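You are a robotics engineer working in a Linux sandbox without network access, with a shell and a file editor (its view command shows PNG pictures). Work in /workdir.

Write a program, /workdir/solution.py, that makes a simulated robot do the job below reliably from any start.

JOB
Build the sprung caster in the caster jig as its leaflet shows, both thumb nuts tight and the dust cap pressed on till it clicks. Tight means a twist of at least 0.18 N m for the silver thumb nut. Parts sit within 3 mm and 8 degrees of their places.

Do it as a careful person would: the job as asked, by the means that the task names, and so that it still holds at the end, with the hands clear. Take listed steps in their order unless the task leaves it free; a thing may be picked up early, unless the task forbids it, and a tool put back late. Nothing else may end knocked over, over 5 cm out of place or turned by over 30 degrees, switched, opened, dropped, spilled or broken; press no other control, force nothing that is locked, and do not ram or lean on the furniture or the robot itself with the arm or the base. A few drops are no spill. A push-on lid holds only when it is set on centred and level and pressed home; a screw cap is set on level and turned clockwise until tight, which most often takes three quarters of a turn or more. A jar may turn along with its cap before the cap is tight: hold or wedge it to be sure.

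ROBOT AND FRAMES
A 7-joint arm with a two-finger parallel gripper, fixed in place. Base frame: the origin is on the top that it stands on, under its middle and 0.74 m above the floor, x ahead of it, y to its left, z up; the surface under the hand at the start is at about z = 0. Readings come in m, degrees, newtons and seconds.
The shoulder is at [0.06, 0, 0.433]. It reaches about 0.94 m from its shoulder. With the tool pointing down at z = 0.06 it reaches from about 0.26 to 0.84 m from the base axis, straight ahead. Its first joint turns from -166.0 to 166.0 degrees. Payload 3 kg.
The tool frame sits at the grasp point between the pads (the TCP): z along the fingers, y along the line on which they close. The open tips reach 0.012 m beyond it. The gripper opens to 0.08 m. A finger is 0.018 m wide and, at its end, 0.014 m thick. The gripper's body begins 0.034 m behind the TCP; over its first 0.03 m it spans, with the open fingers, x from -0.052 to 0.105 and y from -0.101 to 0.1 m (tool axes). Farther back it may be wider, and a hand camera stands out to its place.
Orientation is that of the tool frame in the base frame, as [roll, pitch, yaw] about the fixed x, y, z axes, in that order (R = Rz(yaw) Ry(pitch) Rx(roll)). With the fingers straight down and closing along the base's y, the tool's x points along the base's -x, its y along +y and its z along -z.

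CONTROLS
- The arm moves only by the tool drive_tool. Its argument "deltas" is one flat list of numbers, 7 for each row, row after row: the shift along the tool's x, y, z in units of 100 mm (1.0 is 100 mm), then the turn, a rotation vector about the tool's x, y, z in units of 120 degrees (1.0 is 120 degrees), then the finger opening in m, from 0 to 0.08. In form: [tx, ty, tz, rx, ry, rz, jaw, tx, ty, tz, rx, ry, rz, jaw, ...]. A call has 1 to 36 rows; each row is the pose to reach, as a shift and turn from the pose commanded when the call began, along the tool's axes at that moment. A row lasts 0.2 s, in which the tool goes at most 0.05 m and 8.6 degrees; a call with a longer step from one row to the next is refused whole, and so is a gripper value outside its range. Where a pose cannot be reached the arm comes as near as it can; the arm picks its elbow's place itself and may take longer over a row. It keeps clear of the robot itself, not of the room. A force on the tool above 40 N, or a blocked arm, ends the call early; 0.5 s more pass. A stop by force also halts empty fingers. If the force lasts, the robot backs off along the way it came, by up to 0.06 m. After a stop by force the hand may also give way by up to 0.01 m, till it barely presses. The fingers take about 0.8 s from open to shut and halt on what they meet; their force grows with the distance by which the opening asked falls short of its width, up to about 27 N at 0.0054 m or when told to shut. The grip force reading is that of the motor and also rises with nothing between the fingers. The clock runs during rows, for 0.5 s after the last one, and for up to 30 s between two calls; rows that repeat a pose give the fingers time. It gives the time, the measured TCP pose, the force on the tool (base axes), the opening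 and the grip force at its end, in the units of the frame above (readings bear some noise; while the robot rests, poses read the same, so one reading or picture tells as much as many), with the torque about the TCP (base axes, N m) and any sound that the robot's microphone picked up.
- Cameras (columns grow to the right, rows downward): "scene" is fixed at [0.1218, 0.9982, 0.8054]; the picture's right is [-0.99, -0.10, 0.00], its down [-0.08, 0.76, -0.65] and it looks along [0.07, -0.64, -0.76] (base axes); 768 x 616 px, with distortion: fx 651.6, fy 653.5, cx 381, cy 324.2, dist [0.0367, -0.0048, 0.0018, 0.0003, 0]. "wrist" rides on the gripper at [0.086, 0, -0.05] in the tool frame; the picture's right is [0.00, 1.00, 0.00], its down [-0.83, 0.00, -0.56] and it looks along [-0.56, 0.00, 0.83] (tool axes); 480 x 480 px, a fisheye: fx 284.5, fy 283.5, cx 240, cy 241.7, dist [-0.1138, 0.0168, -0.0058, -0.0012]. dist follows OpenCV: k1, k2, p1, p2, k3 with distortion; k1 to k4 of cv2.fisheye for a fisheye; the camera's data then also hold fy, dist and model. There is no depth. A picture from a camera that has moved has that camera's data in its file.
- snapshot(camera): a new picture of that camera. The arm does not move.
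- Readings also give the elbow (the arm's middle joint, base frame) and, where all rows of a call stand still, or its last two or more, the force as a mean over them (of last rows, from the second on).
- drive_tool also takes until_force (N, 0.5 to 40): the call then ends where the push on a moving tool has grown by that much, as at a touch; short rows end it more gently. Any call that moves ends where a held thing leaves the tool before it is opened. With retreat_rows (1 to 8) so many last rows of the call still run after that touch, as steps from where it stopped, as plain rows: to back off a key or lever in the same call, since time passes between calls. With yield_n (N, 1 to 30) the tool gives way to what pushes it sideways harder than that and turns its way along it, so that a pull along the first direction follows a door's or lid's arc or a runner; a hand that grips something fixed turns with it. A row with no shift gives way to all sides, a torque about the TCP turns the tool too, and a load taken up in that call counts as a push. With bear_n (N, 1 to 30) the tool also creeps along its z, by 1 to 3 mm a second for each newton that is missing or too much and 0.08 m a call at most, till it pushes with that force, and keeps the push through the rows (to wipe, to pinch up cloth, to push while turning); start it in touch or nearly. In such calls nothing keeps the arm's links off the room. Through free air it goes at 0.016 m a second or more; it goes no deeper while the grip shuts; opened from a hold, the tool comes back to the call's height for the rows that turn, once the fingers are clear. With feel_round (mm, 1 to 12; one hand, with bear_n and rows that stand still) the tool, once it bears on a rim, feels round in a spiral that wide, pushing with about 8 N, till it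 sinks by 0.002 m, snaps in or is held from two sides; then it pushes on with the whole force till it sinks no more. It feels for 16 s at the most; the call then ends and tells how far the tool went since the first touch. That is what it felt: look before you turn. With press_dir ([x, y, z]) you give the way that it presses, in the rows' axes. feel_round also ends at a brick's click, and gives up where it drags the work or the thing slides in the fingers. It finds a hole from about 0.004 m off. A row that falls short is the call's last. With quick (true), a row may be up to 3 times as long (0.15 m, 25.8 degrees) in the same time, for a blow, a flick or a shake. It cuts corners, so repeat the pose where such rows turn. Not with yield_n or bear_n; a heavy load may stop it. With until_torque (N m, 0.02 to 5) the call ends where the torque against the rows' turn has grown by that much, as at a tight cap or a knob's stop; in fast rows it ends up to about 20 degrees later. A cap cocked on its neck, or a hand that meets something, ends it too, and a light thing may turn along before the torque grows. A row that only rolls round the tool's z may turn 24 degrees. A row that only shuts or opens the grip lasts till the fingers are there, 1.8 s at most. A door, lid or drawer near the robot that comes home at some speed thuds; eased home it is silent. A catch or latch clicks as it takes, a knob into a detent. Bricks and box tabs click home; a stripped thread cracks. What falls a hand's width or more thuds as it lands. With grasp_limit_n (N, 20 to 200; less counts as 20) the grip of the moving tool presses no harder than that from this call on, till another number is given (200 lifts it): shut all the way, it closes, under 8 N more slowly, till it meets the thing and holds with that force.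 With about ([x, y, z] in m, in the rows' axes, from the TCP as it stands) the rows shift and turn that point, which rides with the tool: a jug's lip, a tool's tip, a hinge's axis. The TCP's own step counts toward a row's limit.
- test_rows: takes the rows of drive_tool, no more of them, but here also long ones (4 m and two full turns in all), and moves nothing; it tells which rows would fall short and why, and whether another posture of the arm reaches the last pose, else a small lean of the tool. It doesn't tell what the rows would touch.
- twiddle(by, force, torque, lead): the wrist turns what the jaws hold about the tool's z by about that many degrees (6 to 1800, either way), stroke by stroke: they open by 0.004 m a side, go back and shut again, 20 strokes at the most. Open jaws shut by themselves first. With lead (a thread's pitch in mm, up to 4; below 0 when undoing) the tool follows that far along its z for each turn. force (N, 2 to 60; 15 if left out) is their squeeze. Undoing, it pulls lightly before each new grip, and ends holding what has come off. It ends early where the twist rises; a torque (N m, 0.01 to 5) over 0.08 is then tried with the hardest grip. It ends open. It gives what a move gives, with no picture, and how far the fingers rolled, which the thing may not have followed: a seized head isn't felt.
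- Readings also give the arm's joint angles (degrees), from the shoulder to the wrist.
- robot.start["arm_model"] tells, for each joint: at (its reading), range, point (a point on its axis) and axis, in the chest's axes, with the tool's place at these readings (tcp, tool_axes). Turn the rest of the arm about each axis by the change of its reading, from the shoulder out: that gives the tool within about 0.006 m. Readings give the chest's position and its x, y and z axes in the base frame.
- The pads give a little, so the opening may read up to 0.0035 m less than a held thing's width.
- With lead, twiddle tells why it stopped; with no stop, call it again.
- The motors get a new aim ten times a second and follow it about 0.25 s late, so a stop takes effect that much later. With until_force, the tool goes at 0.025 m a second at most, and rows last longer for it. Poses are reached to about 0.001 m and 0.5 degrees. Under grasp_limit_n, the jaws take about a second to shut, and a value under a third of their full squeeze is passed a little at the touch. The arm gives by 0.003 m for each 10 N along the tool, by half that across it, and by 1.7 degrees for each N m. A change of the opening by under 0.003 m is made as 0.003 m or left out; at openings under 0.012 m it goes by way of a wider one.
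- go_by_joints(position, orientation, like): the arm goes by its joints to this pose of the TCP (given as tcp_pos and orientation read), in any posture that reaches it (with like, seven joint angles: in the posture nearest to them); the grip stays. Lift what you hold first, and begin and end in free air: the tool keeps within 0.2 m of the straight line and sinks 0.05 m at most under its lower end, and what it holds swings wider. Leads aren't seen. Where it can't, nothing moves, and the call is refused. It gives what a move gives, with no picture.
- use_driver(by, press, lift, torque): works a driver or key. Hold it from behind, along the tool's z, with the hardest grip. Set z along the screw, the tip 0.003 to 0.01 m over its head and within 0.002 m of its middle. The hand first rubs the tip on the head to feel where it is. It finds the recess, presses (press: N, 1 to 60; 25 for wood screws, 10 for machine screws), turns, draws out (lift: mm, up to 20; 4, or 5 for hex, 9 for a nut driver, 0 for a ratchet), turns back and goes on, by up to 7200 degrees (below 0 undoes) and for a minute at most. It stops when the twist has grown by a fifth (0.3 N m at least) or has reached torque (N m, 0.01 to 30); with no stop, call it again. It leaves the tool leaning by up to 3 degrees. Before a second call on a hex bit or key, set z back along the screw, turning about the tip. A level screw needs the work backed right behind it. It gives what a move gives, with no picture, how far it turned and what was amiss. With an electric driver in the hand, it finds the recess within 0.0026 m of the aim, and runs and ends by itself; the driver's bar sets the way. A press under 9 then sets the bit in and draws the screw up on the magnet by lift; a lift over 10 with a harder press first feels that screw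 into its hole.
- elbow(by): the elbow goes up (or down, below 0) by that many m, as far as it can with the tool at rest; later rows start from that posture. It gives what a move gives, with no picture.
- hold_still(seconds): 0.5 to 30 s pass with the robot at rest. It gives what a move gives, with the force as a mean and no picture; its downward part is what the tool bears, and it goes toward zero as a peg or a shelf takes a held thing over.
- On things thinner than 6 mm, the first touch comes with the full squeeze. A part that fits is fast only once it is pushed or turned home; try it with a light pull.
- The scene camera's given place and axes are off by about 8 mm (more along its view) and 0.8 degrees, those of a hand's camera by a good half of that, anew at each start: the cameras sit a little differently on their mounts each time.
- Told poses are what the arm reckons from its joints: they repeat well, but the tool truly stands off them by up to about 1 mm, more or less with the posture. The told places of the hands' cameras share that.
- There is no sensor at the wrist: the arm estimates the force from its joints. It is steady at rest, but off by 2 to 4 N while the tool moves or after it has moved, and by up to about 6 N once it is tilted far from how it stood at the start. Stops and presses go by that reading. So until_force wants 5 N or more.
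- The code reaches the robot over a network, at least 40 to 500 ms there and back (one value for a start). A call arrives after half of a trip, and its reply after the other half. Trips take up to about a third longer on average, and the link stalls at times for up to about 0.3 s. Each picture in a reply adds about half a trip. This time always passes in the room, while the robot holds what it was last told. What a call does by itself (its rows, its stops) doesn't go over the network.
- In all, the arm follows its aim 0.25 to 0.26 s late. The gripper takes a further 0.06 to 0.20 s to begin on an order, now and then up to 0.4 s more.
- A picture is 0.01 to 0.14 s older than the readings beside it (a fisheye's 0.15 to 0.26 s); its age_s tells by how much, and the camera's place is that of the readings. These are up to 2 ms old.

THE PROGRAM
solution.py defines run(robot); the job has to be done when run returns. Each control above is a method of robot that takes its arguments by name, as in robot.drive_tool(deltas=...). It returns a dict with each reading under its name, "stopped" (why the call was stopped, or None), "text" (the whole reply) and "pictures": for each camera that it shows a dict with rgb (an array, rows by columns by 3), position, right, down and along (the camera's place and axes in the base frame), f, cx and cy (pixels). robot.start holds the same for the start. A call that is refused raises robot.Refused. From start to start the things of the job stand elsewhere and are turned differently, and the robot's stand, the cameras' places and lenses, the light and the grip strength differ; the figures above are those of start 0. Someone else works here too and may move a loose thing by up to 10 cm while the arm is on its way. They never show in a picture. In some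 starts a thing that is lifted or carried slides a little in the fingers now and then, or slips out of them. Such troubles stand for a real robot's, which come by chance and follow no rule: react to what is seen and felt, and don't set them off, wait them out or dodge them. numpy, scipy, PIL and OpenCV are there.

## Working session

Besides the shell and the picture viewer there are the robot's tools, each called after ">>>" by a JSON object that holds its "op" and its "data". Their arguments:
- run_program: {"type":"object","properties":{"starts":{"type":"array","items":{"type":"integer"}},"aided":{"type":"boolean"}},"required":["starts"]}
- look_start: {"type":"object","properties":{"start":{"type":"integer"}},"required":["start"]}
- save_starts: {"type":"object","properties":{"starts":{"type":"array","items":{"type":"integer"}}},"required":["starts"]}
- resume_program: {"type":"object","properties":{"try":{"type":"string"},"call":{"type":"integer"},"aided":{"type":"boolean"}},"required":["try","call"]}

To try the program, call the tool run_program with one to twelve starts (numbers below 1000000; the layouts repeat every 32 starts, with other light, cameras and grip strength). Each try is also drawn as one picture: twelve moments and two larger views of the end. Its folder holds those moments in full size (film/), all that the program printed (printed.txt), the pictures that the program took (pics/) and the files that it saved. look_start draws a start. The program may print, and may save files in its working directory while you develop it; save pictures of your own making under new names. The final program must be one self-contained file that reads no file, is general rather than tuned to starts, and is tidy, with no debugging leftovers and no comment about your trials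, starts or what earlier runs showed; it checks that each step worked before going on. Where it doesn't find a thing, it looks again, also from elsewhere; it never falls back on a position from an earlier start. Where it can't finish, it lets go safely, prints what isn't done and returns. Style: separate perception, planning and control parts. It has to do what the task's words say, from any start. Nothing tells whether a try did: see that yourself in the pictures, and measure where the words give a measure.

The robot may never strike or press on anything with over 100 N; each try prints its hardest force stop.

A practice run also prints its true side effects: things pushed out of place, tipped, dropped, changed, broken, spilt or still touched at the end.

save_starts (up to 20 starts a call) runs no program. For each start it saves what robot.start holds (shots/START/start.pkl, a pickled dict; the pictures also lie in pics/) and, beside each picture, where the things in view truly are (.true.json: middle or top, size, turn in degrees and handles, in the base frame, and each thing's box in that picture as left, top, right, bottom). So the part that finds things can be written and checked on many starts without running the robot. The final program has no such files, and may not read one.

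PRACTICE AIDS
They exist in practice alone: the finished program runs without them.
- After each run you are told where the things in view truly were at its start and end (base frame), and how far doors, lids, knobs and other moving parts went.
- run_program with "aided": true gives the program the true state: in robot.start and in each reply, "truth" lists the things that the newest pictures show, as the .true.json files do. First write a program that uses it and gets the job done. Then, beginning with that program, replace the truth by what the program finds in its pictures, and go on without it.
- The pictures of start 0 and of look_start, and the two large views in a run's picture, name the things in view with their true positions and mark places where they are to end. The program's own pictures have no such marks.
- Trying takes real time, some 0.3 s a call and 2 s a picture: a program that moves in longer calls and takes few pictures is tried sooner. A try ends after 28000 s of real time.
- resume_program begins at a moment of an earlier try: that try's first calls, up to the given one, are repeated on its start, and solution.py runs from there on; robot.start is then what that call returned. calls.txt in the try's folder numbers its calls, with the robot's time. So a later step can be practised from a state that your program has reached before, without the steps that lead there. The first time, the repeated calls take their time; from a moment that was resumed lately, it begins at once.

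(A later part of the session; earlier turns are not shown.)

```bash
cd /workdir; ls; wc -l src/*; ls dev
```

```text
dev
pics
runs
shots
solution.py
src
start0
   229 src/10_geometry.py
   197 src/15_models.py
   195 src/20_view.py
    37 src/25_hand_view.py
    71 src/30_plan_view.py
   206 src/40_bench.py
   223 src/42_finding.py
    77 src/44_tracking.py
    36 src/45_seats.py
    81 src/50_kinematics.py
    48 src/55_clearance.py
   153 src/60_routes.py
   272 src/65_grips.py
   127 src/67_hauls.py
    88 src/70_arm.py
    98 src/75_rig.py
   114 src/80_scout.py
   225 src/85_handler.py
   154 src/90_job.py
  2631 total
__pycache__
a.py
ba_jig.py
ba_parts.py
base.py
benches.pkl
cal3.pkl
data.py
devlib.py
e1.py
ed.py
exp1.py
exp2.py
furn.py
furn2.py
harness.py
jigs.pkl
jigs.py
lg
lib.py
m0.png
m1.png
m2.png
m3.png
mkbench.py
mont.py
p1.txt
plan.txt
rect.py
show.py
src_v0
src_v1
t_hand.py
t_hit.py
t_plan.py
t_rough.py
t_rough2.py
t_survey.py
t_why.py
topview.py
tr.py
tracing.py
v.png
v2.png
vw.py
```

```bash
cd /workdir; cat src/85_handler.py; cat src/90_job.py
```

```text
# =============================================================================
# Control: handling the parts
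# =============================================================================

class Handler:
    """Takes parts, sets them down, puts them into their seats and fastens them."""

    THREAD_PITCH, TIGHT_TORQUE = 1.25, 0.2

    def __init__(self, rig):
        self.rig, self.arm = rig, rig.arm
        self.grip, self.support = None, 0.0
        self.target, self.short = None, 0.0

    def _move(self, target, speed, **options):
        """A move that has to go through."""
        stop = self.arm.move(target, speed, **options)
        if stop:
            raise Setback(f"the hand was held up: {stop}")

    def _rise(self):
        arm = self.arm
        way = way_in(arm.aim)
        arm.move(moved(arm.aim, way * 0.02), 0.04)
        arm.move(moved(arm.aim, way * (HOVER - 0.02)), rest=2)

    def _descend(self, tool, gently):
        """Bring the open fingers down to this pose; a light touch just before it does no harm."""
        arm, way = self.arm, way_in(tool)
        self._move(moved(tool, way * 0.03), 0.1, rest=1)
        rows = line(arm.aim, moved(tool, way * 0.008), 0.025)
        stop = arm.drive(rows + line(rows[-1], tool, 0.006 if gently else 0.02) + [tool] * 2, until_force=10)
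        if stop and distance(arm.tool[:3, 3], tool[:3, 3]) > 0.0025:
            raise Setback(f"the hand was held up: {stop}")

    def _close(self, grip):
        if abs(self.arm.grip(0) - grip.width) > 0.004:
            raise Setback(f"the fingers closed to {self.arm.width / MM:.1f} mm instead of {grip.width / MM:.1f}")

    def _open_and_rise(self, opening):
        self.arm.grip(opening)
        self._rise()

    def _check_hold(self):
        """Make sure that the part is still between the fingers."""
        rig = self.rig
        if self.arm.width < self.grip.width - 0.006:
            thing, rig.held = rig.held, None
            rig.bench.lose(thing, self.arm.tool[:3, 3])
            raise Setback(f"the {thing.kind} has slipped out of the fingers")

    def _follow(self, thing, views):
        views.append(self.rig.bench.focus(self.rig.snap(), thing.middle))
        if not track(thing, views):
            thing.steady = False
            raise Setback(f"the {thing.kind} is not where it was")

    def grasp(self, thing, grip, views):
        """Close the fingers on the part. Tells whether the hand could get to it at all."""
        rig, arm, tool = self.rig, self.arm, thing.pose @ grip.tool
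        self.grip, arm.jaw = grip, grip.wide
        if not rig.travel(moved(tool, way_in(tool) * HOVER), onward=[tool]):
            return False
        self._follow(thing, views)
        tool = pose((thing.pose @ grip.tool)[:3, 3], tool[:3, :3]) if grip.style == "rough" else thing.pose @ grip.tool
        try:
            self._descend(tool, gently=grip.style == "rough")
            self._follow(thing, views)
            self._close(grip)
        except Setback:
            thing.steady = False
            thing.failed_grips.append(tool)
            self._open_and_rise(grip.wide)
            raise
        in_hand = inverse(arm.tool) @ thing.pose
        centred = shift(y=-apply(in_hand, grip.tool[:3, 3])[1]) @ in_hand
        rig.held, view = thing, rig.bench.focus(rig.snap(), thing.middle)
        rig.in_hand, self.support = track_in_hand(thing.shape, view, centred, (1, 1, 0.1, 0.5, 0.3, 1.5))
        return True

    def lift(self):
        thing = self.rig.held
        self.rig.bench.empty_holders.add(thing.holder)
        thing.holder, thing.failed_grips = None, []
        self._rise()
        self._check_hold()

    def release(self):
        """Let go and draw the hand clear, with the wrist turned well back from its stops."""
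        rig, arm = self.rig, self.arm
        rig.held.pose, rig.held = arm.tool @ rig.in_hand, None
        self._open_and_rise(self.grip.loose)
        wrist = np.degrees(arm.joints[6])
        if not -185 < wrist < 95:
            rig.travel(arm.aim @ turn("z", np.clip(wrist, -150, 60) - wrist))

    def _look_at_load(self):
        """Take a picture and renew from it how the part sits in the fingers."""
        rig = self.rig
        self._check_hold()
        view, shape = rig.snap(), rig.held.shape
        in_hand, support = track_in_hand(shape, view, rig.in_hand, (0.3, 0.3, 1.5, 0.3, 2, 0.3))
        slid, support_if_slid = slid_in_hand(shape, view, rig.in_hand)
        rig.in_hand = slid if support_if_slid > support + 0.08 else in_hand
        view.blockers.append((shape, view.tool @ rig.in_hand))
        return view

    def park(self, goals):
        """Stand the part on the bench, at the first of the goals that the hand can get to."""
        rig, arm = self.rig, self.arm

        def tool(height):
            return moved(target @ inverse(rig.in_hand), height * UP)

        for target, short in goals[:8]:
            if rig.travel(tool(HOVER), onward=[tool(short)]):
                self._look_at_load()
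                self._move(tool(0.006), 0.06, rest=1)
                arm.move(tool(short or -0.002), 0.004, until_force=6)
                self._check_hold()
                rig.held.steady = False
                return self.release()
        raise Setback("there is no way to a free place")

    def haul(self, board, haul):
        """Pull a board along by its peg or rail. Tells whether the hand could get to that at all."""
        rig, arm, tool = self.rig, self.arm, board.pose @ haul.grip.tool
        way = [moved(tool, step) for step in haul.shifts]
        arm.jaw = haul.grip.wide
        if not rig.travel(moved(tool, way_in(tool) * HOVER), onward=way):
            return False
        rig.bench.hauled_from.setdefault(board.kind, board.pose)
        try:
            self._descend(tool, gently=True)
            self._close(haul.grip)
            arm.drive([row for a, b in zip(way, way[1:]) for row in line(a, b, 0.02)] + way[-1:] * 2, until_force=15)
            rig.bench.move_board(board, haul.motions[np.argmin(distance(haul.shifts, (arm.tool - tool)[:3, 3]))])
        finally:
            self._open_and_rise(haul.grip.wide)
        return True

    def _seat_tool(self, seat, gap):
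        """The tool's pose with the part that far out of its seat."""
        home, way = self.rig.bench.home(seat)
        return moved(home @ self.target @ inverse(self.rig.in_hand), way * gap)

    def _gap(self, seat):
        home, way = self.rig.bench.home(seat)
        return float((self.arm.tool @ self.rig.in_hand - home)[:3, 3] @ way)

    def _line_up(self, seat, goals):
        """Bring the part in front of its seat, and measure both from there."""
        rig = self.rig
        for self.target, self.short in goals[:8]:
            if rig.travel(self._seat_tool(seat, seat.lead + 0.012), onward=[self._seat_tool(seat, self.short)]):
                view = self._look_at_load()
                if rig.bench.fitted():
                    track_assembly(rig.bench, [view])
                return self._move(self._seat_tool(seat, seat.lead + 0.002), 0.03, rest=1)
        raise Setback(f"there is no way to the {seat.name}'s seat")

    def push(self, seat):
        """Slide the part in, slowly wherever it may touch. Tells whether it got as far as it should."""
        bottom = self.short or seat.bottom
        legs = [(seat.lead - 0.005, 0.004), (bottom + 0.004, 0.01), (bottom - (0.001 if self.short else seat.play), 0.003)]
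        for gap, speed in legs:
            if gap < self._gap(seat) and self.arm.move(self._seat_tool(seat, gap), speed, until_force=seat.force):
                break
        self._check_hold()
        return self._gap(seat) < bottom + 0.003

    def insert(self, seat, goals):
        for _ in range(3):
            self._line_up(seat, goals)
            if self.push(seat):
                return
            self.arm.move(self._seat_tool(seat, seat.lead + 0.012), 0.03)
        raise Setback(f"the {seat.name} jams")

    def _tighten(self):
        """Turn the nut slowly with the hardest grip. Returns the twist that it stands up to, which falls away as the fingers open."""
        arm = self.arm
        arm.jaw, wrist = arm.width, np.degrees(arm.joints[6])
        arm.move(arm.aim @ turn("z", min(wrist, 50) - wrist))
        arm.grip(0)
        arm.drive([arm.aim @ turn("z", a) for a in range(2, 31, 2)], until_torque=0.45)
        strained = arm.twisting
        arm.grip(self.grip.loose)
        return abs(strained - arm.twisting)

    def screw(self):
        """Run the nut down and tighten it. Tells whether it is tight."""
        arm = self.arm
        for _ in range(6):
            before = arm.tool[2, 3]
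            arm.act("twiddle", by=720, force=25, torque=0.22, lead=self.THREAD_PITCH)
            if (arm.reading["stopped"] or before - arm.tool[2, 3] < 0.001) and self._tighten() > self.TIGHT_TORQUE:
                return True
        return False

    def press(self, seat):
        """Press the cap on, harder and harder. Tells whether it clicked."""
        arm = self.arm
        for force in (14, 20, 28):
            arm.move(self._seat_tool(seat, self._gap(seat) - 0.01), 0.004, until_force=force)
            if arm.clicked:
                return True
        return False

    def put_down(self, seat):
        """Set down whatever the hand still holds."""
        rig = self.rig
        if rig.held is not None:
            self._check_hold()
            self.park(GripPlanner(self.arm.kinematics, rig.bench, rig.held, seat).resting_places(self.grip))

    def let_go_here(self):
        """As a last resort, lower the held part until it rests on something and let go."""
        arm = self.arm
        room = self.rig.obstacles().headroom(arm.aim, self.rig.opening, BARE, self.rig.load())[0]
        arm.move(moved(arm.aim, -UP * max(room - 0.01, 0)), 0.025, until_force=6)
        arm.move(moved(arm.aim, -UP * 0.015), 0.004, until_force=6)
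        self.release()


# =============================================================================
# The job
# =============================================================================

class Job:
    """Builds the caster, seat after seat."""

    def __init__(self, robot):
        self.rig = Rig(robot)
        self.kinematics = self.rig.arm.kinematics
        self.scout, self.handler = Scout(self.rig), Handler(self.rig)

    @property
    def bench(self):
        return self.rig.bench

    def _planner(self, thing):
        seat = next(seat for seat in self.bench.open_seats() if seat.kind == thing.kind)
        return GripPlanner(self.kinematics, self.bench, thing, seat)

    def _pick_up(self, thing, views, plans):
        """Lift the part by the first of the plans that the arm can follow. Returns that plan, or None."""
        for plan in islice(plans, 6):
            thing.pose = plan.where
            if self.handler.grasp(thing, plan.grip, views):
                self.handler.lift()
                return plan
        return None

    def _park(self, thing, views, plans):
        plan = self._pick_up(thing, views, plans)
        if plan is not None:
            self.handler.park(plan.goals)
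        return plan is not None

    def _put_aside(self, thing):
        """Move a part that isn't needed yet to a free place. Tells whether that was done."""
        views = self.scout.inspect(thing)
        planner = self._planner(thing)
        return bool(views) and (self._park(thing, views, planner.by_parking()) or self._park(thing, views, planner.by_rough_grip()))

    def _haul(self, board, hauls):
        if not any(self.handler.haul(board, haul) for haul in hauls[:40:5]):
            return False
        self.scout.inspect_board(board)
        return True

    def _make_way(self, thing, views):
        """Do one thing toward getting at a part that no proper grip can reach."""
        board = self.bench.board_under(thing)
        if board is not None and self._haul(board, HaulPlanner(self.kinematics, self.bench, board).uncovering(thing)):
            return
        if self._park(thing, views, self._planner(thing).by_rough_grip()):
            return
        if not any(self._put_aside(other) for other in self.bench.parts_near(thing.middle, 0.25) if other is not thing):
            raise Setback(f"the hand can't get at the {thing.kind}")

    def _fasten(self, seat):
        if seat.kind == "nut":
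            return self.handler.screw()
        return self.handler.press(seat) if seat.kind == "cap" else True

    def _fit(self, thing, seat, plan):
        """Put the held part into its seat and see that it is home; grip it and try again if it is not."""
        self.rig.arm.clicked = False
        self.handler.insert(seat, plan.goals)
        for _ in range(3):
            fast = self._fasten(seat)
            self.handler.release()
            gap, views = self.scout.check(thing, seat)
            if fast and gap < 0.002:
                thing.seat = seat
                return
            thing.pose = thing.pose @ self.handler.target
            if self.handler.short or not self.handler.grasp(thing, plan.grip, views):
                break
            self.handler.push(seat)
        raise Setback(f"the {seat.name} doesn't go home")

    def fill(self, seat):
        for _ in range(12):
            try:
                self.handler.put_down(seat)
                thing, views = self.scout.locate(seat.kind)
                planner = self._planner(thing)
                plan = self._pick_up(thing, views, planner.direct())
                if plan is not None:
                    return self._fit(thing, seat, plan)
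                if not self._park(thing, views, planner.by_parking()):
                    self._make_way(thing, views)
            except Setback as setback:
                print(f"{seat.name}: {setback}")
        raise Setback(f"the {seat.name} could not be fitted")

    def clear_jig(self):
        """Move away the parts beside the jig that the growing caster would shut in."""
        for thing in self.bench.parts_near(self.bench.jig[:3, 3], 0.2):
            last_seat = [seat for seat in SEATS if seat.kind == thing.kind][-1]
            later = GripPlanner(self.kinematics, self.bench.foreseen(last_seat), thing, last_seat)
            try:
                if later.difficulty > self._planner(thing).difficulty + 2.5:
                    self._put_aside(thing)
            except Setback as setback:
                print(f"{thing.kind}: {setback}")
                self.handler.put_down(last_seat)

    def put_boards_back(self):
        """Return the boards that were pulled far out of their places. Tells whether none is left so."""
        for _ in range(4):
            planners = [HaulPlanner(self.kinematics, self.bench, b) for b in self.bench.boards() if b.kind in self.bench.hauled_from]
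            astray = [planner for planner in planners if planner.is_astray]
            if not astray:
                return True
            try:
                self._haul(astray[0].board, astray[0].returning())
            except Setback as setback:
                print(f"{astray[0].board.kind}: {setback}")
                self.scout.survey()
        return False

    def build(self):
        self.scout.find_jig()
        self.scout.survey()
        self.clear_jig()
        for seat in SEATS:
            self.fill(seat)
            boards_back = self.put_boards_back()
        if not boards_back:
            raise Setback("a kitting board is still out of its place")

    def stand_down(self):
        """Leave the hand empty and well above the bench."""
        arm = self.rig.arm
        try:
            if self.rig.held is not None:
                self.handler.put_down(self._planner(self.rig.held).seat)
        except Setback:
            if self.rig.held is not None:
                self.handler.let_go_here()
        arm.move(moved(arm.aim, UP * max(0.22 - arm.aim[2, 3], 0)), rest=2)


def run(robot):
    job = Job(robot)
    try:
        job.build()
        print("The caster is built.")
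    except (Setback, robot.Refused) as reason:
        left = SEATS if job.bench is None else job.bench.open_seats()
        print(f"Not finished: {reason}. Not fitted: {', '.join(seat.name for seat in left) or 'nothing'}.")
    finally:
        job.stand_down()
```

```bash
cd /workdir; cat src/10_geometry.py src/15_models.py
```

```text
from functools import cached_property, lru_cache
from itertools import chain, islice

import cv2
import numpy as np
from scipy import ndimage
from scipy.optimize import least_squares
from scipy.spatial import ConvexHull
from scipy.spatial.transform import Rotation

MM = 0.001
UP = np.array([0.0, 0.0, 1.0])


# =============================================================================
# Geometry: poses are 4 x 4 matrices, lengths are metres, angles are degrees
# =============================================================================

def unit(v):
    v = np.asarray(v, float)
    return v / (np.linalg.norm(v, axis=-1, keepdims=True) + 1e-12)


def pose(position=(0, 0, 0), axes=None):
    result = np.eye(4)
    result[:3, 3] = position
    if axes is not None:
        result[:3, :3] = axes
    return result


def shift(x=0.0, y=0.0, z=0.0):
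    return pose((x, y, z))


def turn(axis, degrees):
    """A turn about "x", "y", "z" or about a vector."""
    axis = np.eye(3)["xyz".index(axis)] if isinstance(axis, str) else unit(axis)
    return pose(axes=cv2.Rodrigues(axis * np.radians(degrees))[0])


def nudge(six):
    """The pose of a shift (m) and a rotation vector (radians)."""
    return pose(six[:3], cv2.Rodrigues(np.array(six[3:6], float))[0])


def inverse(p):
    return pose(-p[:3, :3].T @ p[:3, 3], p[:3, :3].T)


def apply(p, points):
    return np.asarray(points, float) @ p[:3, :3].T + p[:3, 3]


def rotation_vector(p):
    return Rotation.from_matrix(p[:3, :3]).as_rotvec(degrees=True)


def angle_between(a, b):
    return np.degrees(np.arccos(np.clip((unit(a) * unit(b)).sum(-1), -1, 1)))


def heading(v):
    return np.degrees(np.arctan2(v[..., 1], v[..., 0]))


def distance(a, b):
    return np.linalg.norm(np.subtract(a, b), axis=-1)


def frame(position, z, x_hint=(1.0, 0.013, 0.007)):
    """The pose with this z axis whose x axis is nearest to the hint."""
    z = unit(z)
    y = unit(np.cross(z, x_hint))
    return pose(position, np.column_stack([np.cross(y, z), y, z]))


def turn_onto(a, b):
    """The shortest turn that brings direction a onto direction b."""
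    return turn(np.cross(a, b) + 1e-9 * np.cross(a, (0.3, 0.5, 0.1)), angle_between(a, b))


def moved(poses, offset):
    """One pose or many, shifted along the base axes."""
    result = np.array(poses)
    result[..., :3, 3] += offset
    return result


def turned_about(point, rotation, where):
    """The pose after a turn, given in the base axes, about that point."""
    return pose(point) @ rotation @ pose(-np.asarray(point)) @ where


def between(a, b, share):
    """The pose that share of the way from a to b."""
    rotation = np.radians(rotation_vector(inverse(a) @ b)) * share
    return pose(a[:3, 3] + share * (b[:3, 3] - a[:3, 3]), a[:3, :3] @ cv2.Rodrigues(rotation)[0])


def circle(radius, centre=(0, 0), count=24):
    a = 2 * np.pi * np.arange(count) / count
    return np.column_stack([np.cos(a), np.sin(a)]) * radius + centre


def divided(corners, counts):
    """A closed outline with each side cut into that many pieces."""
    corners = np.asarray(corners, float)
    counts = np.resize(counts, len(corners))
    sides = zip(corners, np.roll(corners, -1, 0), counts)
    return np.vstack([np.linspace(a, b, n, endpoint=False) for a, b, n in sides])


def rectangle(x0, x1, y0, y1, counts=(4, 4)):
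    return divided([(x0, y0), (x1, y0), (x1, y1), (x0, y1)], counts)


def belt(discs, arc_count=8, side_count=10):
    """The outline of a belt drawn round discs (x, y, radius), listed anticlockwise."""
    discs = np.asarray(discs, float)
    step = np.roll(discs, -1, 0) - discs
    leaving = np.arctan2(step[:, 1], step[:, 0]) - np.arccos(-step[:, 2] / np.hypot(step[:, 0], step[:, 1]))
    corners = []
    for disc, first, last in zip(discs, np.roll(leaving, 1), leaving):
        a = np.linspace(first, first + (last - first) % (2 * np.pi), arc_count + 1)
        corners.append(disc[:2] + disc[2] * np.column_stack([np.cos(a), np.sin(a)]))
    return divided(np.vstack(corners), [1] * arc_count + [side_count])


class Shape:
    """A rigid thing as convex bodies and edge pieces; it is built in millimetres."""

    def __init__(self):
        self.points = np.zeros((0, 3))
        self.spans = np.zeros((0, 3))
        self.faces = np.zeros((0, 2, 3))
        self.outline_weight = np.zeros(0)
        self.crease_weight = np.zeros(0)
        self.bodies = []

    def _add_edges(self, start, end, face_a, face_b, outline, crease):
        start, end, face_a, face_b = (v.reshape(-1, 3) for v in (start, end, face_a, face_b))
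        self.points = np.vstack([self.points, (start + end) / 2])
        self.spans = np.vstack([self.spans, end - start])
        self.faces = np.vstack([self.faces, np.stack([face_a, face_b], 1)])
        self.outline_weight = np.append(self.outline_weight, np.full(len(start), outline))
        self.crease_weight = np.append(self.crease_weight, np.resize(crease, len(start)))

    def _add_body(self, rings, creases, at, weight):
        rings = apply(np.eye(4) if at is None else at, np.asarray(rings) * MM)
        ahead = np.roll(rings, -1, 1)
        sides = unit(np.cross(ahead[:-1] - rings[:-1], rings[1:] - rings[:-1]))
        axis = np.broadcast_to(UP if at is None else at[:3, 2], sides[:1].shape)
        faces = np.concatenate([-axis, sides, axis])
        self._add_edges(rings, ahead, faces[:-1], faces[1:], weight, weight * np.repeat(creases, rings.shape[1]))
        behind = np.roll(sides, 1, 1)
        sharp = (sides * behind).sum(-1).ravel() < 0.5
        self._add_edges(rings[:-1], rings[1:], sides, behind, weight, weight * 0.5 * sharp)
        anchors = np.concatenate([rings, rings[-1:]])
        planes = np.concatenate([faces, (faces * anchors).sum(-1, keepdims=True)], -1).reshape(-1, 4)
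        corners = rings.reshape(-1, 3)
        self.bodies.append((np.unique(planes.round(6), axis=0), corners))
        return self

    def prism(self, outline, bottom, top, at=None, weight=1.0, creases=(0.3, 0.7), layers=1):
        heights = np.linspace(bottom, top, layers + 1)
        rings = [np.column_stack([outline, np.full(len(outline), z)]) for z in heights]
        return self._add_body(rings, [creases[0]] + [0] * (layers - 1) + [creases[1]], at, weight)

    def lathe(self, profile, centre=(0, 0), at=None, weight=1.0, count=24):
        """A round body; each entry of the profile is (radius, height, how plainly that ring shows)."""
        rings = [np.column_stack([circle(r, centre, count), np.full(count, z)]) for r, z, _ in profile]
        return self._add_body(rings, [entry[2] for entry in profile], at, weight)

    def mark(self, outline, height, facing=1, at=None, weight=1.0):
        """A line on a flat face: the rim of a hole or a change of colour."""
        at = np.eye(4) if at is None else at
        ring = apply(at, np.column_stack([outline, np.full(len(outline), height)]) * MM)
        face = np.broadcast_to(facing * at[:3, 2], ring.shape)
        self._add_edges(ring, np.roll(ring, -1, 0), face, face, 0.0, weight)
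        return self

    def add(self, other, at):
        """Take in another shape at that pose."""
        self.points = np.vstack([self.points, apply(at, other.points)])
        self.spans = np.vstack([self.spans, other.spans @ at[:3, :3].T])
        self.faces = np.vstack([self.faces, other.faces @ at[:3, :3].T])
        self.outline_weight = np.append(self.outline_weight, other.outline_weight)
        self.crease_weight = np.append(self.crease_weight, other.crease_weight)
        for planes, corners in other.bodies:
            normals = planes[:, :3] @ at[:3, :3].T
            self.bodies.append((np.column_stack([normals, planes[:, 3] + normals @ at[:3, 3]]), apply(at, corners)))
        return self

    def corners(self):
        return np.vstack([corners for _, corners in self.bodies])

    @property
    def middle(self):
        return (self.points.min(0) + self.points.max(0)) / 2

    @property
    def radius(self):
        return float(np.linalg.norm(self.points - self.middle, axis=1).max())

    def contains(self, point):
        return any((planes[:, :3] @ point <= planes[:, 3]).all() for planes, _ in self.bodies)

    def hides(self, points, eye, skin=0.25 * MM):
        """Which of the points lie behind or inside a body, seen from the eye (all in this shape's frame)."""
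        hidden = np.zeros(len(points), bool)
        sight = eye - points
        for planes, _ in self.bodies:
            room = planes[:, 3] - skin - points @ planes[:, :3].T
            rate = sight @ planes[:, :3].T
            crossing = room / np.where(np.abs(rate) < 1e-12, 1e-12, rate)
            enters = np.where(rate < 0, crossing, 0).max(1)
            leaves = np.where(rate >= 0, crossing, 1).min(1)
            hidden |= leaves > np.maximum(enters, 0)
        return hidden

    def visible(self, eye):
        """The edge pieces that show from the eye, and their weights."""
        facing = np.einsum("nkj,nj->nk", self.faces, unit(eye - self.points))
        is_outline = (facing[:, 0] > 0) != (facing[:, 1] > 0)
        weight = np.where(is_outline, self.outline_weight, self.crease_weight * (facing.min(1) > 0.12))
        index = np.flatnonzero(weight > 0)
        index = index[~self.hides(self.points[index], eye)]
        return index, weight[index]


# =============================================================================
# What the things look like (millimetres; round parts have their axis along z)
# =============================================================================

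JIG_TOP = 28.0
AXLE, PIVOT, PIN = (0.0, 0.0), (62.0, 18.0), (68.0, -9.0)
STUD_TOP, PIN_TOP, STEM_HEIGHT, STEM_ROOT, STEM_TIP = 63.0, 51.5, 20.0, 43.0, 89.0
ALONG_X = turn("y", 90)


def rod(radius, bottom, top, chamfer, pieces=8):
    return [(radius, z, 0) for z in np.linspace(bottom, top - chamfer, pieces + 1)] + [(radius - chamfer, top, 0.7)]


def jig_shape():
    shape = Shape().prism(rectangle(-75.8, 75.8, -55.7, 55.7, (24, 18)), 0, JIG_TOP, weight=0.4, creases=(0, 0.7))
    pins = [(-44.5, 17.0, 9), (-44.5, -19.8, 9), (26.7, 37.7, 9), (38.0, -29.0, 9), (54.7, -13.2, 9),
            (67.3, 37.2, 22), (67.3, -4.1, 22)]
    for x, y, height in pins:
        top = JIG_TOP + height
        profile = [(5.1, JIG_TOP, 0), (5.1, (JIG_TOP + top - 3.8) / 2, 0), (5.1, top - 3.8, 0), (3.3, top, 0.7)]
        shape.lathe(profile, (x, y), count=16)
    shape.prism(rectangle(60.3, 73.3, 3.6, 29.6, (4, 8)), JIG_TOP, JIG_TOP + 5.8)
    shape.prism(rectangle(-36.7, 33.7, -52.5, -40.0, (20, 4)), JIG_TOP - 0.1, JIG_TOP, weight=0.7, creases=(0, 1))
    for corner in rectangle(-67.3, 67.3, -47.4, 47.4, (1, 1)):
        shape.mark(circle(5.2, corner, 12), JIG_TOP, weight=0.5)
    return shape


def plate_shape():
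    shape = Shape().prism(belt([(*AXLE, 16.8), (*PIN, 12.7), (*PIVOT, 15.8)]), 0, 6)
    return shape.mark(circle(6.1, (34.0, 3.0)), 6).mark(circle(6.1, (34.0, 3.0)), 0, -1)


def studded_leg_shape():
    shape = plate_shape()
    for centre, radius, top in ((AXLE, 3.85, STUD_TOP), (PIVOT, 3.85, STUD_TOP), (PIN, 2.9, PIN_TOP)):
        shape.lathe(rod(radius, 6, top, 0.7), centre, count=16)
    return shape


def plain_leg_shape():
    shape = plate_shape()
    for centre, radius in ((AXLE, 4.0), (PIVOT, 4.0), (PIN, 3.1)):
        shape.mark(circle(radius, centre, 16), 6).mark(circle(radius, centre, 16), 0, -1)
    return shape


def crown_shape():
    nose = circle(15, count=24)[6:19]
    outline = divided(np.vstack([nose, [(STEM_ROOT, -15), (STEM_ROOT, 15)]]), [1] * 12 + [10, 8, 10])
    shape = Shape().prism(outline, 0, 40, layers=6).mark(circle(4.1, count=16), 40).mark(circle(4.1, count=16), 0, -1)
    return shape.lathe(rod(5.2, STEM_ROOT, STEM_TIP, 1), (-STEM_HEIGHT, 0), at=ALONG_X, count=16)


def round_shape(profile, rings, open_top=True, count=24):
    """A round part, centred on its middle, with rings that show on its flat ends."""
    shape = Shape().lathe(profile, count=count)
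    for radius, weight in rings:
        shape.mark(circle(radius, count=count), profile[0][1], -1, weight=weight)
        if open_top:
            shape.mark(circle(radius, count=count), profile[-1][1], weight=weight)
    return shape


def tube_profile(radius, length, pieces=2):
    heights = np.linspace(-length / 2, length / 2, pieces + 1)
    return [(radius, z, 0.6 * (abs(z) == length / 2)) for z in heights]


def nut_shape():
    shape = Shape().lathe([(7.3, -8, 0.5), (7.3, -5, 0), (7.3, -2, 0.3)])
    shape.lathe([(11.8, -2, 0.3), (12.6, -1.2, 0.3), (12.6, 3, 0), (12.6, 7.2, 0.3), (11.8, 8, 0.5)])
    return shape.mark(circle(4.2), 8).mark(circle(4.2), -8, -1)


def wheel_shape():
    half = [(21.7, 15), (25.6, 12), (28.2, 7)]
    profile = [(r, -z, 0) for r, z in half] + [(28.7, 0, 0)] + [(r, z, 0) for r, z in half[::-1]]
    return round_shape(profile, [(17.3, 1), (10.9, 1)], count=32)


PEGS = {"wide board": [(-80, 70), (-25, 70), (-80, 0), (-25, 0), (62, -80), (12, 36)], "narrow board": [(62, 90)]}
RAILS = {"wide board": (-75, -13), "narrow board": (-20, 20)}


def board_shape(kind, length, width, ribs=()):
    shape = Shape().prism(rectangle(-length / 2, length / 2, -width / 2, width / 2, (24, 24)), 0, 10, creases=(0.3, 0.5))
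    for x0, x1, y0, y1, top in [(x - 4, x + 4, -105, -45, 18) for x in RAILS[kind]] + list(ribs):
        shape.prism(rectangle(x0, x1, y0, y1, ((x1 - x0) // 4, (y1 - y0) // 4)), 10, top, weight=0.2)
    for centre in PEGS[kind]:
        shape.lathe([(6, 10, 0), (6, 18, 0.5)], centre, weight=0.5, count=12)
        shape.lathe([(2.6, 18, 0), (2.6, 23, 0.5)], centre, weight=0.3, count=8)
    return shape


CAP_PROFILE = [(15.1, -9, 0.4), (15.6, -8.5, 0), (15.6, -1, 0), (15.6, 5.7, 0), (14.6, 8, 0), (12.3, 9, 0.1)]
SHAPES = {
    "jig": jig_shape(),
    "studded leg": studded_leg_shape(),
    "plain leg": plain_leg_shape(),
    "crown": crown_shape(),
    "spacer": round_shape(tube_profile(7.1, 7.8), [(4.3, 1)]),
    "bearing": round_shape(tube_profile(10.6, 7.2), [(4.1, 0.6), (6.1, 1), (9.2, 1)]),
    "tube": round_shape(tube_profile(6.25, 9.8), [(4.1, 0.4)]),
    "wheel": wheel_shape(),
    "bumper": round_shape(tube_profile(10.6, 38.6, 8), [(3.2, 1)]),
    "nut": nut_shape(),
    "barrel": round_shape(tube_profile(15.7, 35.6, 8), [(5.4, 1)]),
    "cap": round_shape(CAP_PROFILE, [(5.9, 0.4)], open_top=False),
    "wide board": board_shape("wide board", 209.4, 229.4),
    "narrow board": board_shape("narrow board", 169.4, 229.4,
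                                [(x0, x1, y, y + 4, 14) for x0, x1 in ((-72, -36), (-4, 14)) for y in (60, 86)]),
}

ROUND = ("spacer", "bearing", "tube", "wheel", "bumper", "nut", "barrel", "cap")
END_FOR_END = {kind: turn("x", 180) for kind in ("spacer", "bearing", "tube", "wheel", "bumper", "barrel")}
END_FOR_END["crown"] = shift(z=0.04) @ turn("x", 180)
BALANCE_POINT = {"studded leg": (39, 4, 11), "plain leg": (37, 3, 3), "crown": (19, 0, 20), "nut": (0, 0, 1.7)}


@lru_cache(None)
def hull_faces(kind):
    """The outward normals of the faces of the part's hull, and how far each is from its balance point."""
    planes = ConvexHull(SHAPES[kind].corners()).equations
    return planes[:, :3], -planes[:, :3] @ BALANCE_POINT.get(kind, (0, 0, 0)) * MM - planes[:, 3]


def settled(kind, up):
    """The direction, in its own axes, that points up when the part has come to rest from standing with "up" upward."""
    normals, heights = hull_faces(kind)
    for _ in range(12):
        up = -normals[np.argmin(normals @ up / heights)]
    return up


def tilt_between(kind, up, other):
    """How far the part must tip from one upward direction to the other; a round part's rolling doesn't count."""
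    return abs(angle_between(up, UP) - angle_between(other, UP)) if kind in ROUND else angle_between(up, other)


def alike_poses(kind, where):
    """The poses in which the part looks and fits the same; a round part's y axis is made level."""
    poses = [where] + ([where @ END_FOR_END[kind]] if kind in END_FOR_END else [])
    return [frame(p[:3, 3], p[:3, 2], UP + (0.001, 0, 0)) for p in poses] if kind in ROUND else poses


BENCH_FRONT = -0.39
LEAFLET_LEAN = 58.6
SHAPES["leaflet"] = Shape().prism(rectangle(-210, 210, 0, 305, (30, 24)), -2, 0, creases=(0, 0),
                                  at=shift(y=-0.0965, z=0.002) @ turn("x", LEAFLET_LEAN))

# Blocks are (x0, x1, y0, y1, z0, z1). What is bolted to the bench with the jig is given in the jig's frame,
# the robot's own stand in the base frame and the hand in the tool's frame.
FIXTURES = [(-538, -237, 148, 487, 0, 102), (345, 572, 166, 446, 0, 18), (345, 560, 180, 215, 0, 205),
            (375, 545, 210, 400, 0, 125), (-656, -463, -99, 133, 0, 11), (-656, -488, -85, 125, 0, 26),
            (-520, -482, 85, 122, 0, 56), (-640, -560, 20, 125, 0, 75)]
WALLS = [(-800, 700, 505, 700, 0, 600), (612, 700, -450, 505, 0, 600)]
STAND = [(-210, 152, -133, 220, 58, 102), (-110, 110, -110, 110, 0, 58), (-90, 140, -75, 90, 100, 400)]
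HAND_BODY = [(-23, 23, -101, 101, -100, -34), (-53, -23, -17, 17, -90, -36), (23, 80, -8, 8, -100, -66),
             (-47, 47, -47, 47, -270, -100), (-36, 36, -96, 102, -165, -100)]
CAMERA_HOUSING = ((-16, 16, -16, 16, -28, 0), shift(0.086, 0, -0.05) @ turn("y", -34.2))
FINGER = [(-9.3, 9.3, 0, 14.5, -9, 12), (-10, 10, 3, 21, -18, -9), (-11, 11, 6, 28, -34, -18)]


def finger_blocks(opening):
    half = opening / MM / 2
    return [(x0, x1, *sorted((side * (half + y0), side * (half + y1))), z0, z1)
            for x0, x1, y0, y1, z0, z1 in FINGER for side in (-1, 1)]


def block_shape(blocks):
    shape = Shape()
    for x0, x1, y0, y1, z0, z1 in blocks:
        shape.prism(rectangle(x0, x1, y0, y1, (1, 1)), z0, z1)
    return shape


def block_surface(block, spacing):
    """Points all over a block's faces, in metres."""
    ticks = [np.linspace(a, b, int((b - a) / spacing) + 2) for a, b in np.reshape(block, (3, 2))]
    grid = np.stack(np.meshgrid(*ticks, indexing="ij"), -1)
    outer = np.ones(grid.shape[:3], bool)
    outer[1:-1, 1:-1, 1:-1] = False
    return grid[outer] * MM


# Where the kitting boards hold their parts, in the board's frame.
KIT = {
    "wide board": [("spacer", shift(-0.080, 0, 0.022)), ("spacer", shift(-0.025, 0, 0.022)),
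                   ("bearing", shift(-0.080, 0.070, 0.0215)), ("bearing", shift(-0.025, 0.070, 0.0215)),
                   ("tube", shift(0.062, -0.080, 0.023))],
    "narrow board": [("plain leg", shift(-0.0325, -0.0745, 0.018)), ("crown", shift(-0.040, 0, 0.010)),
                     ("barrel", shift(-0.054, 0.075, 0.0256) @ ALONG_X), ("cap", shift(0.005, 0.075, 0.0256) @ ALONG_X)],
}
```

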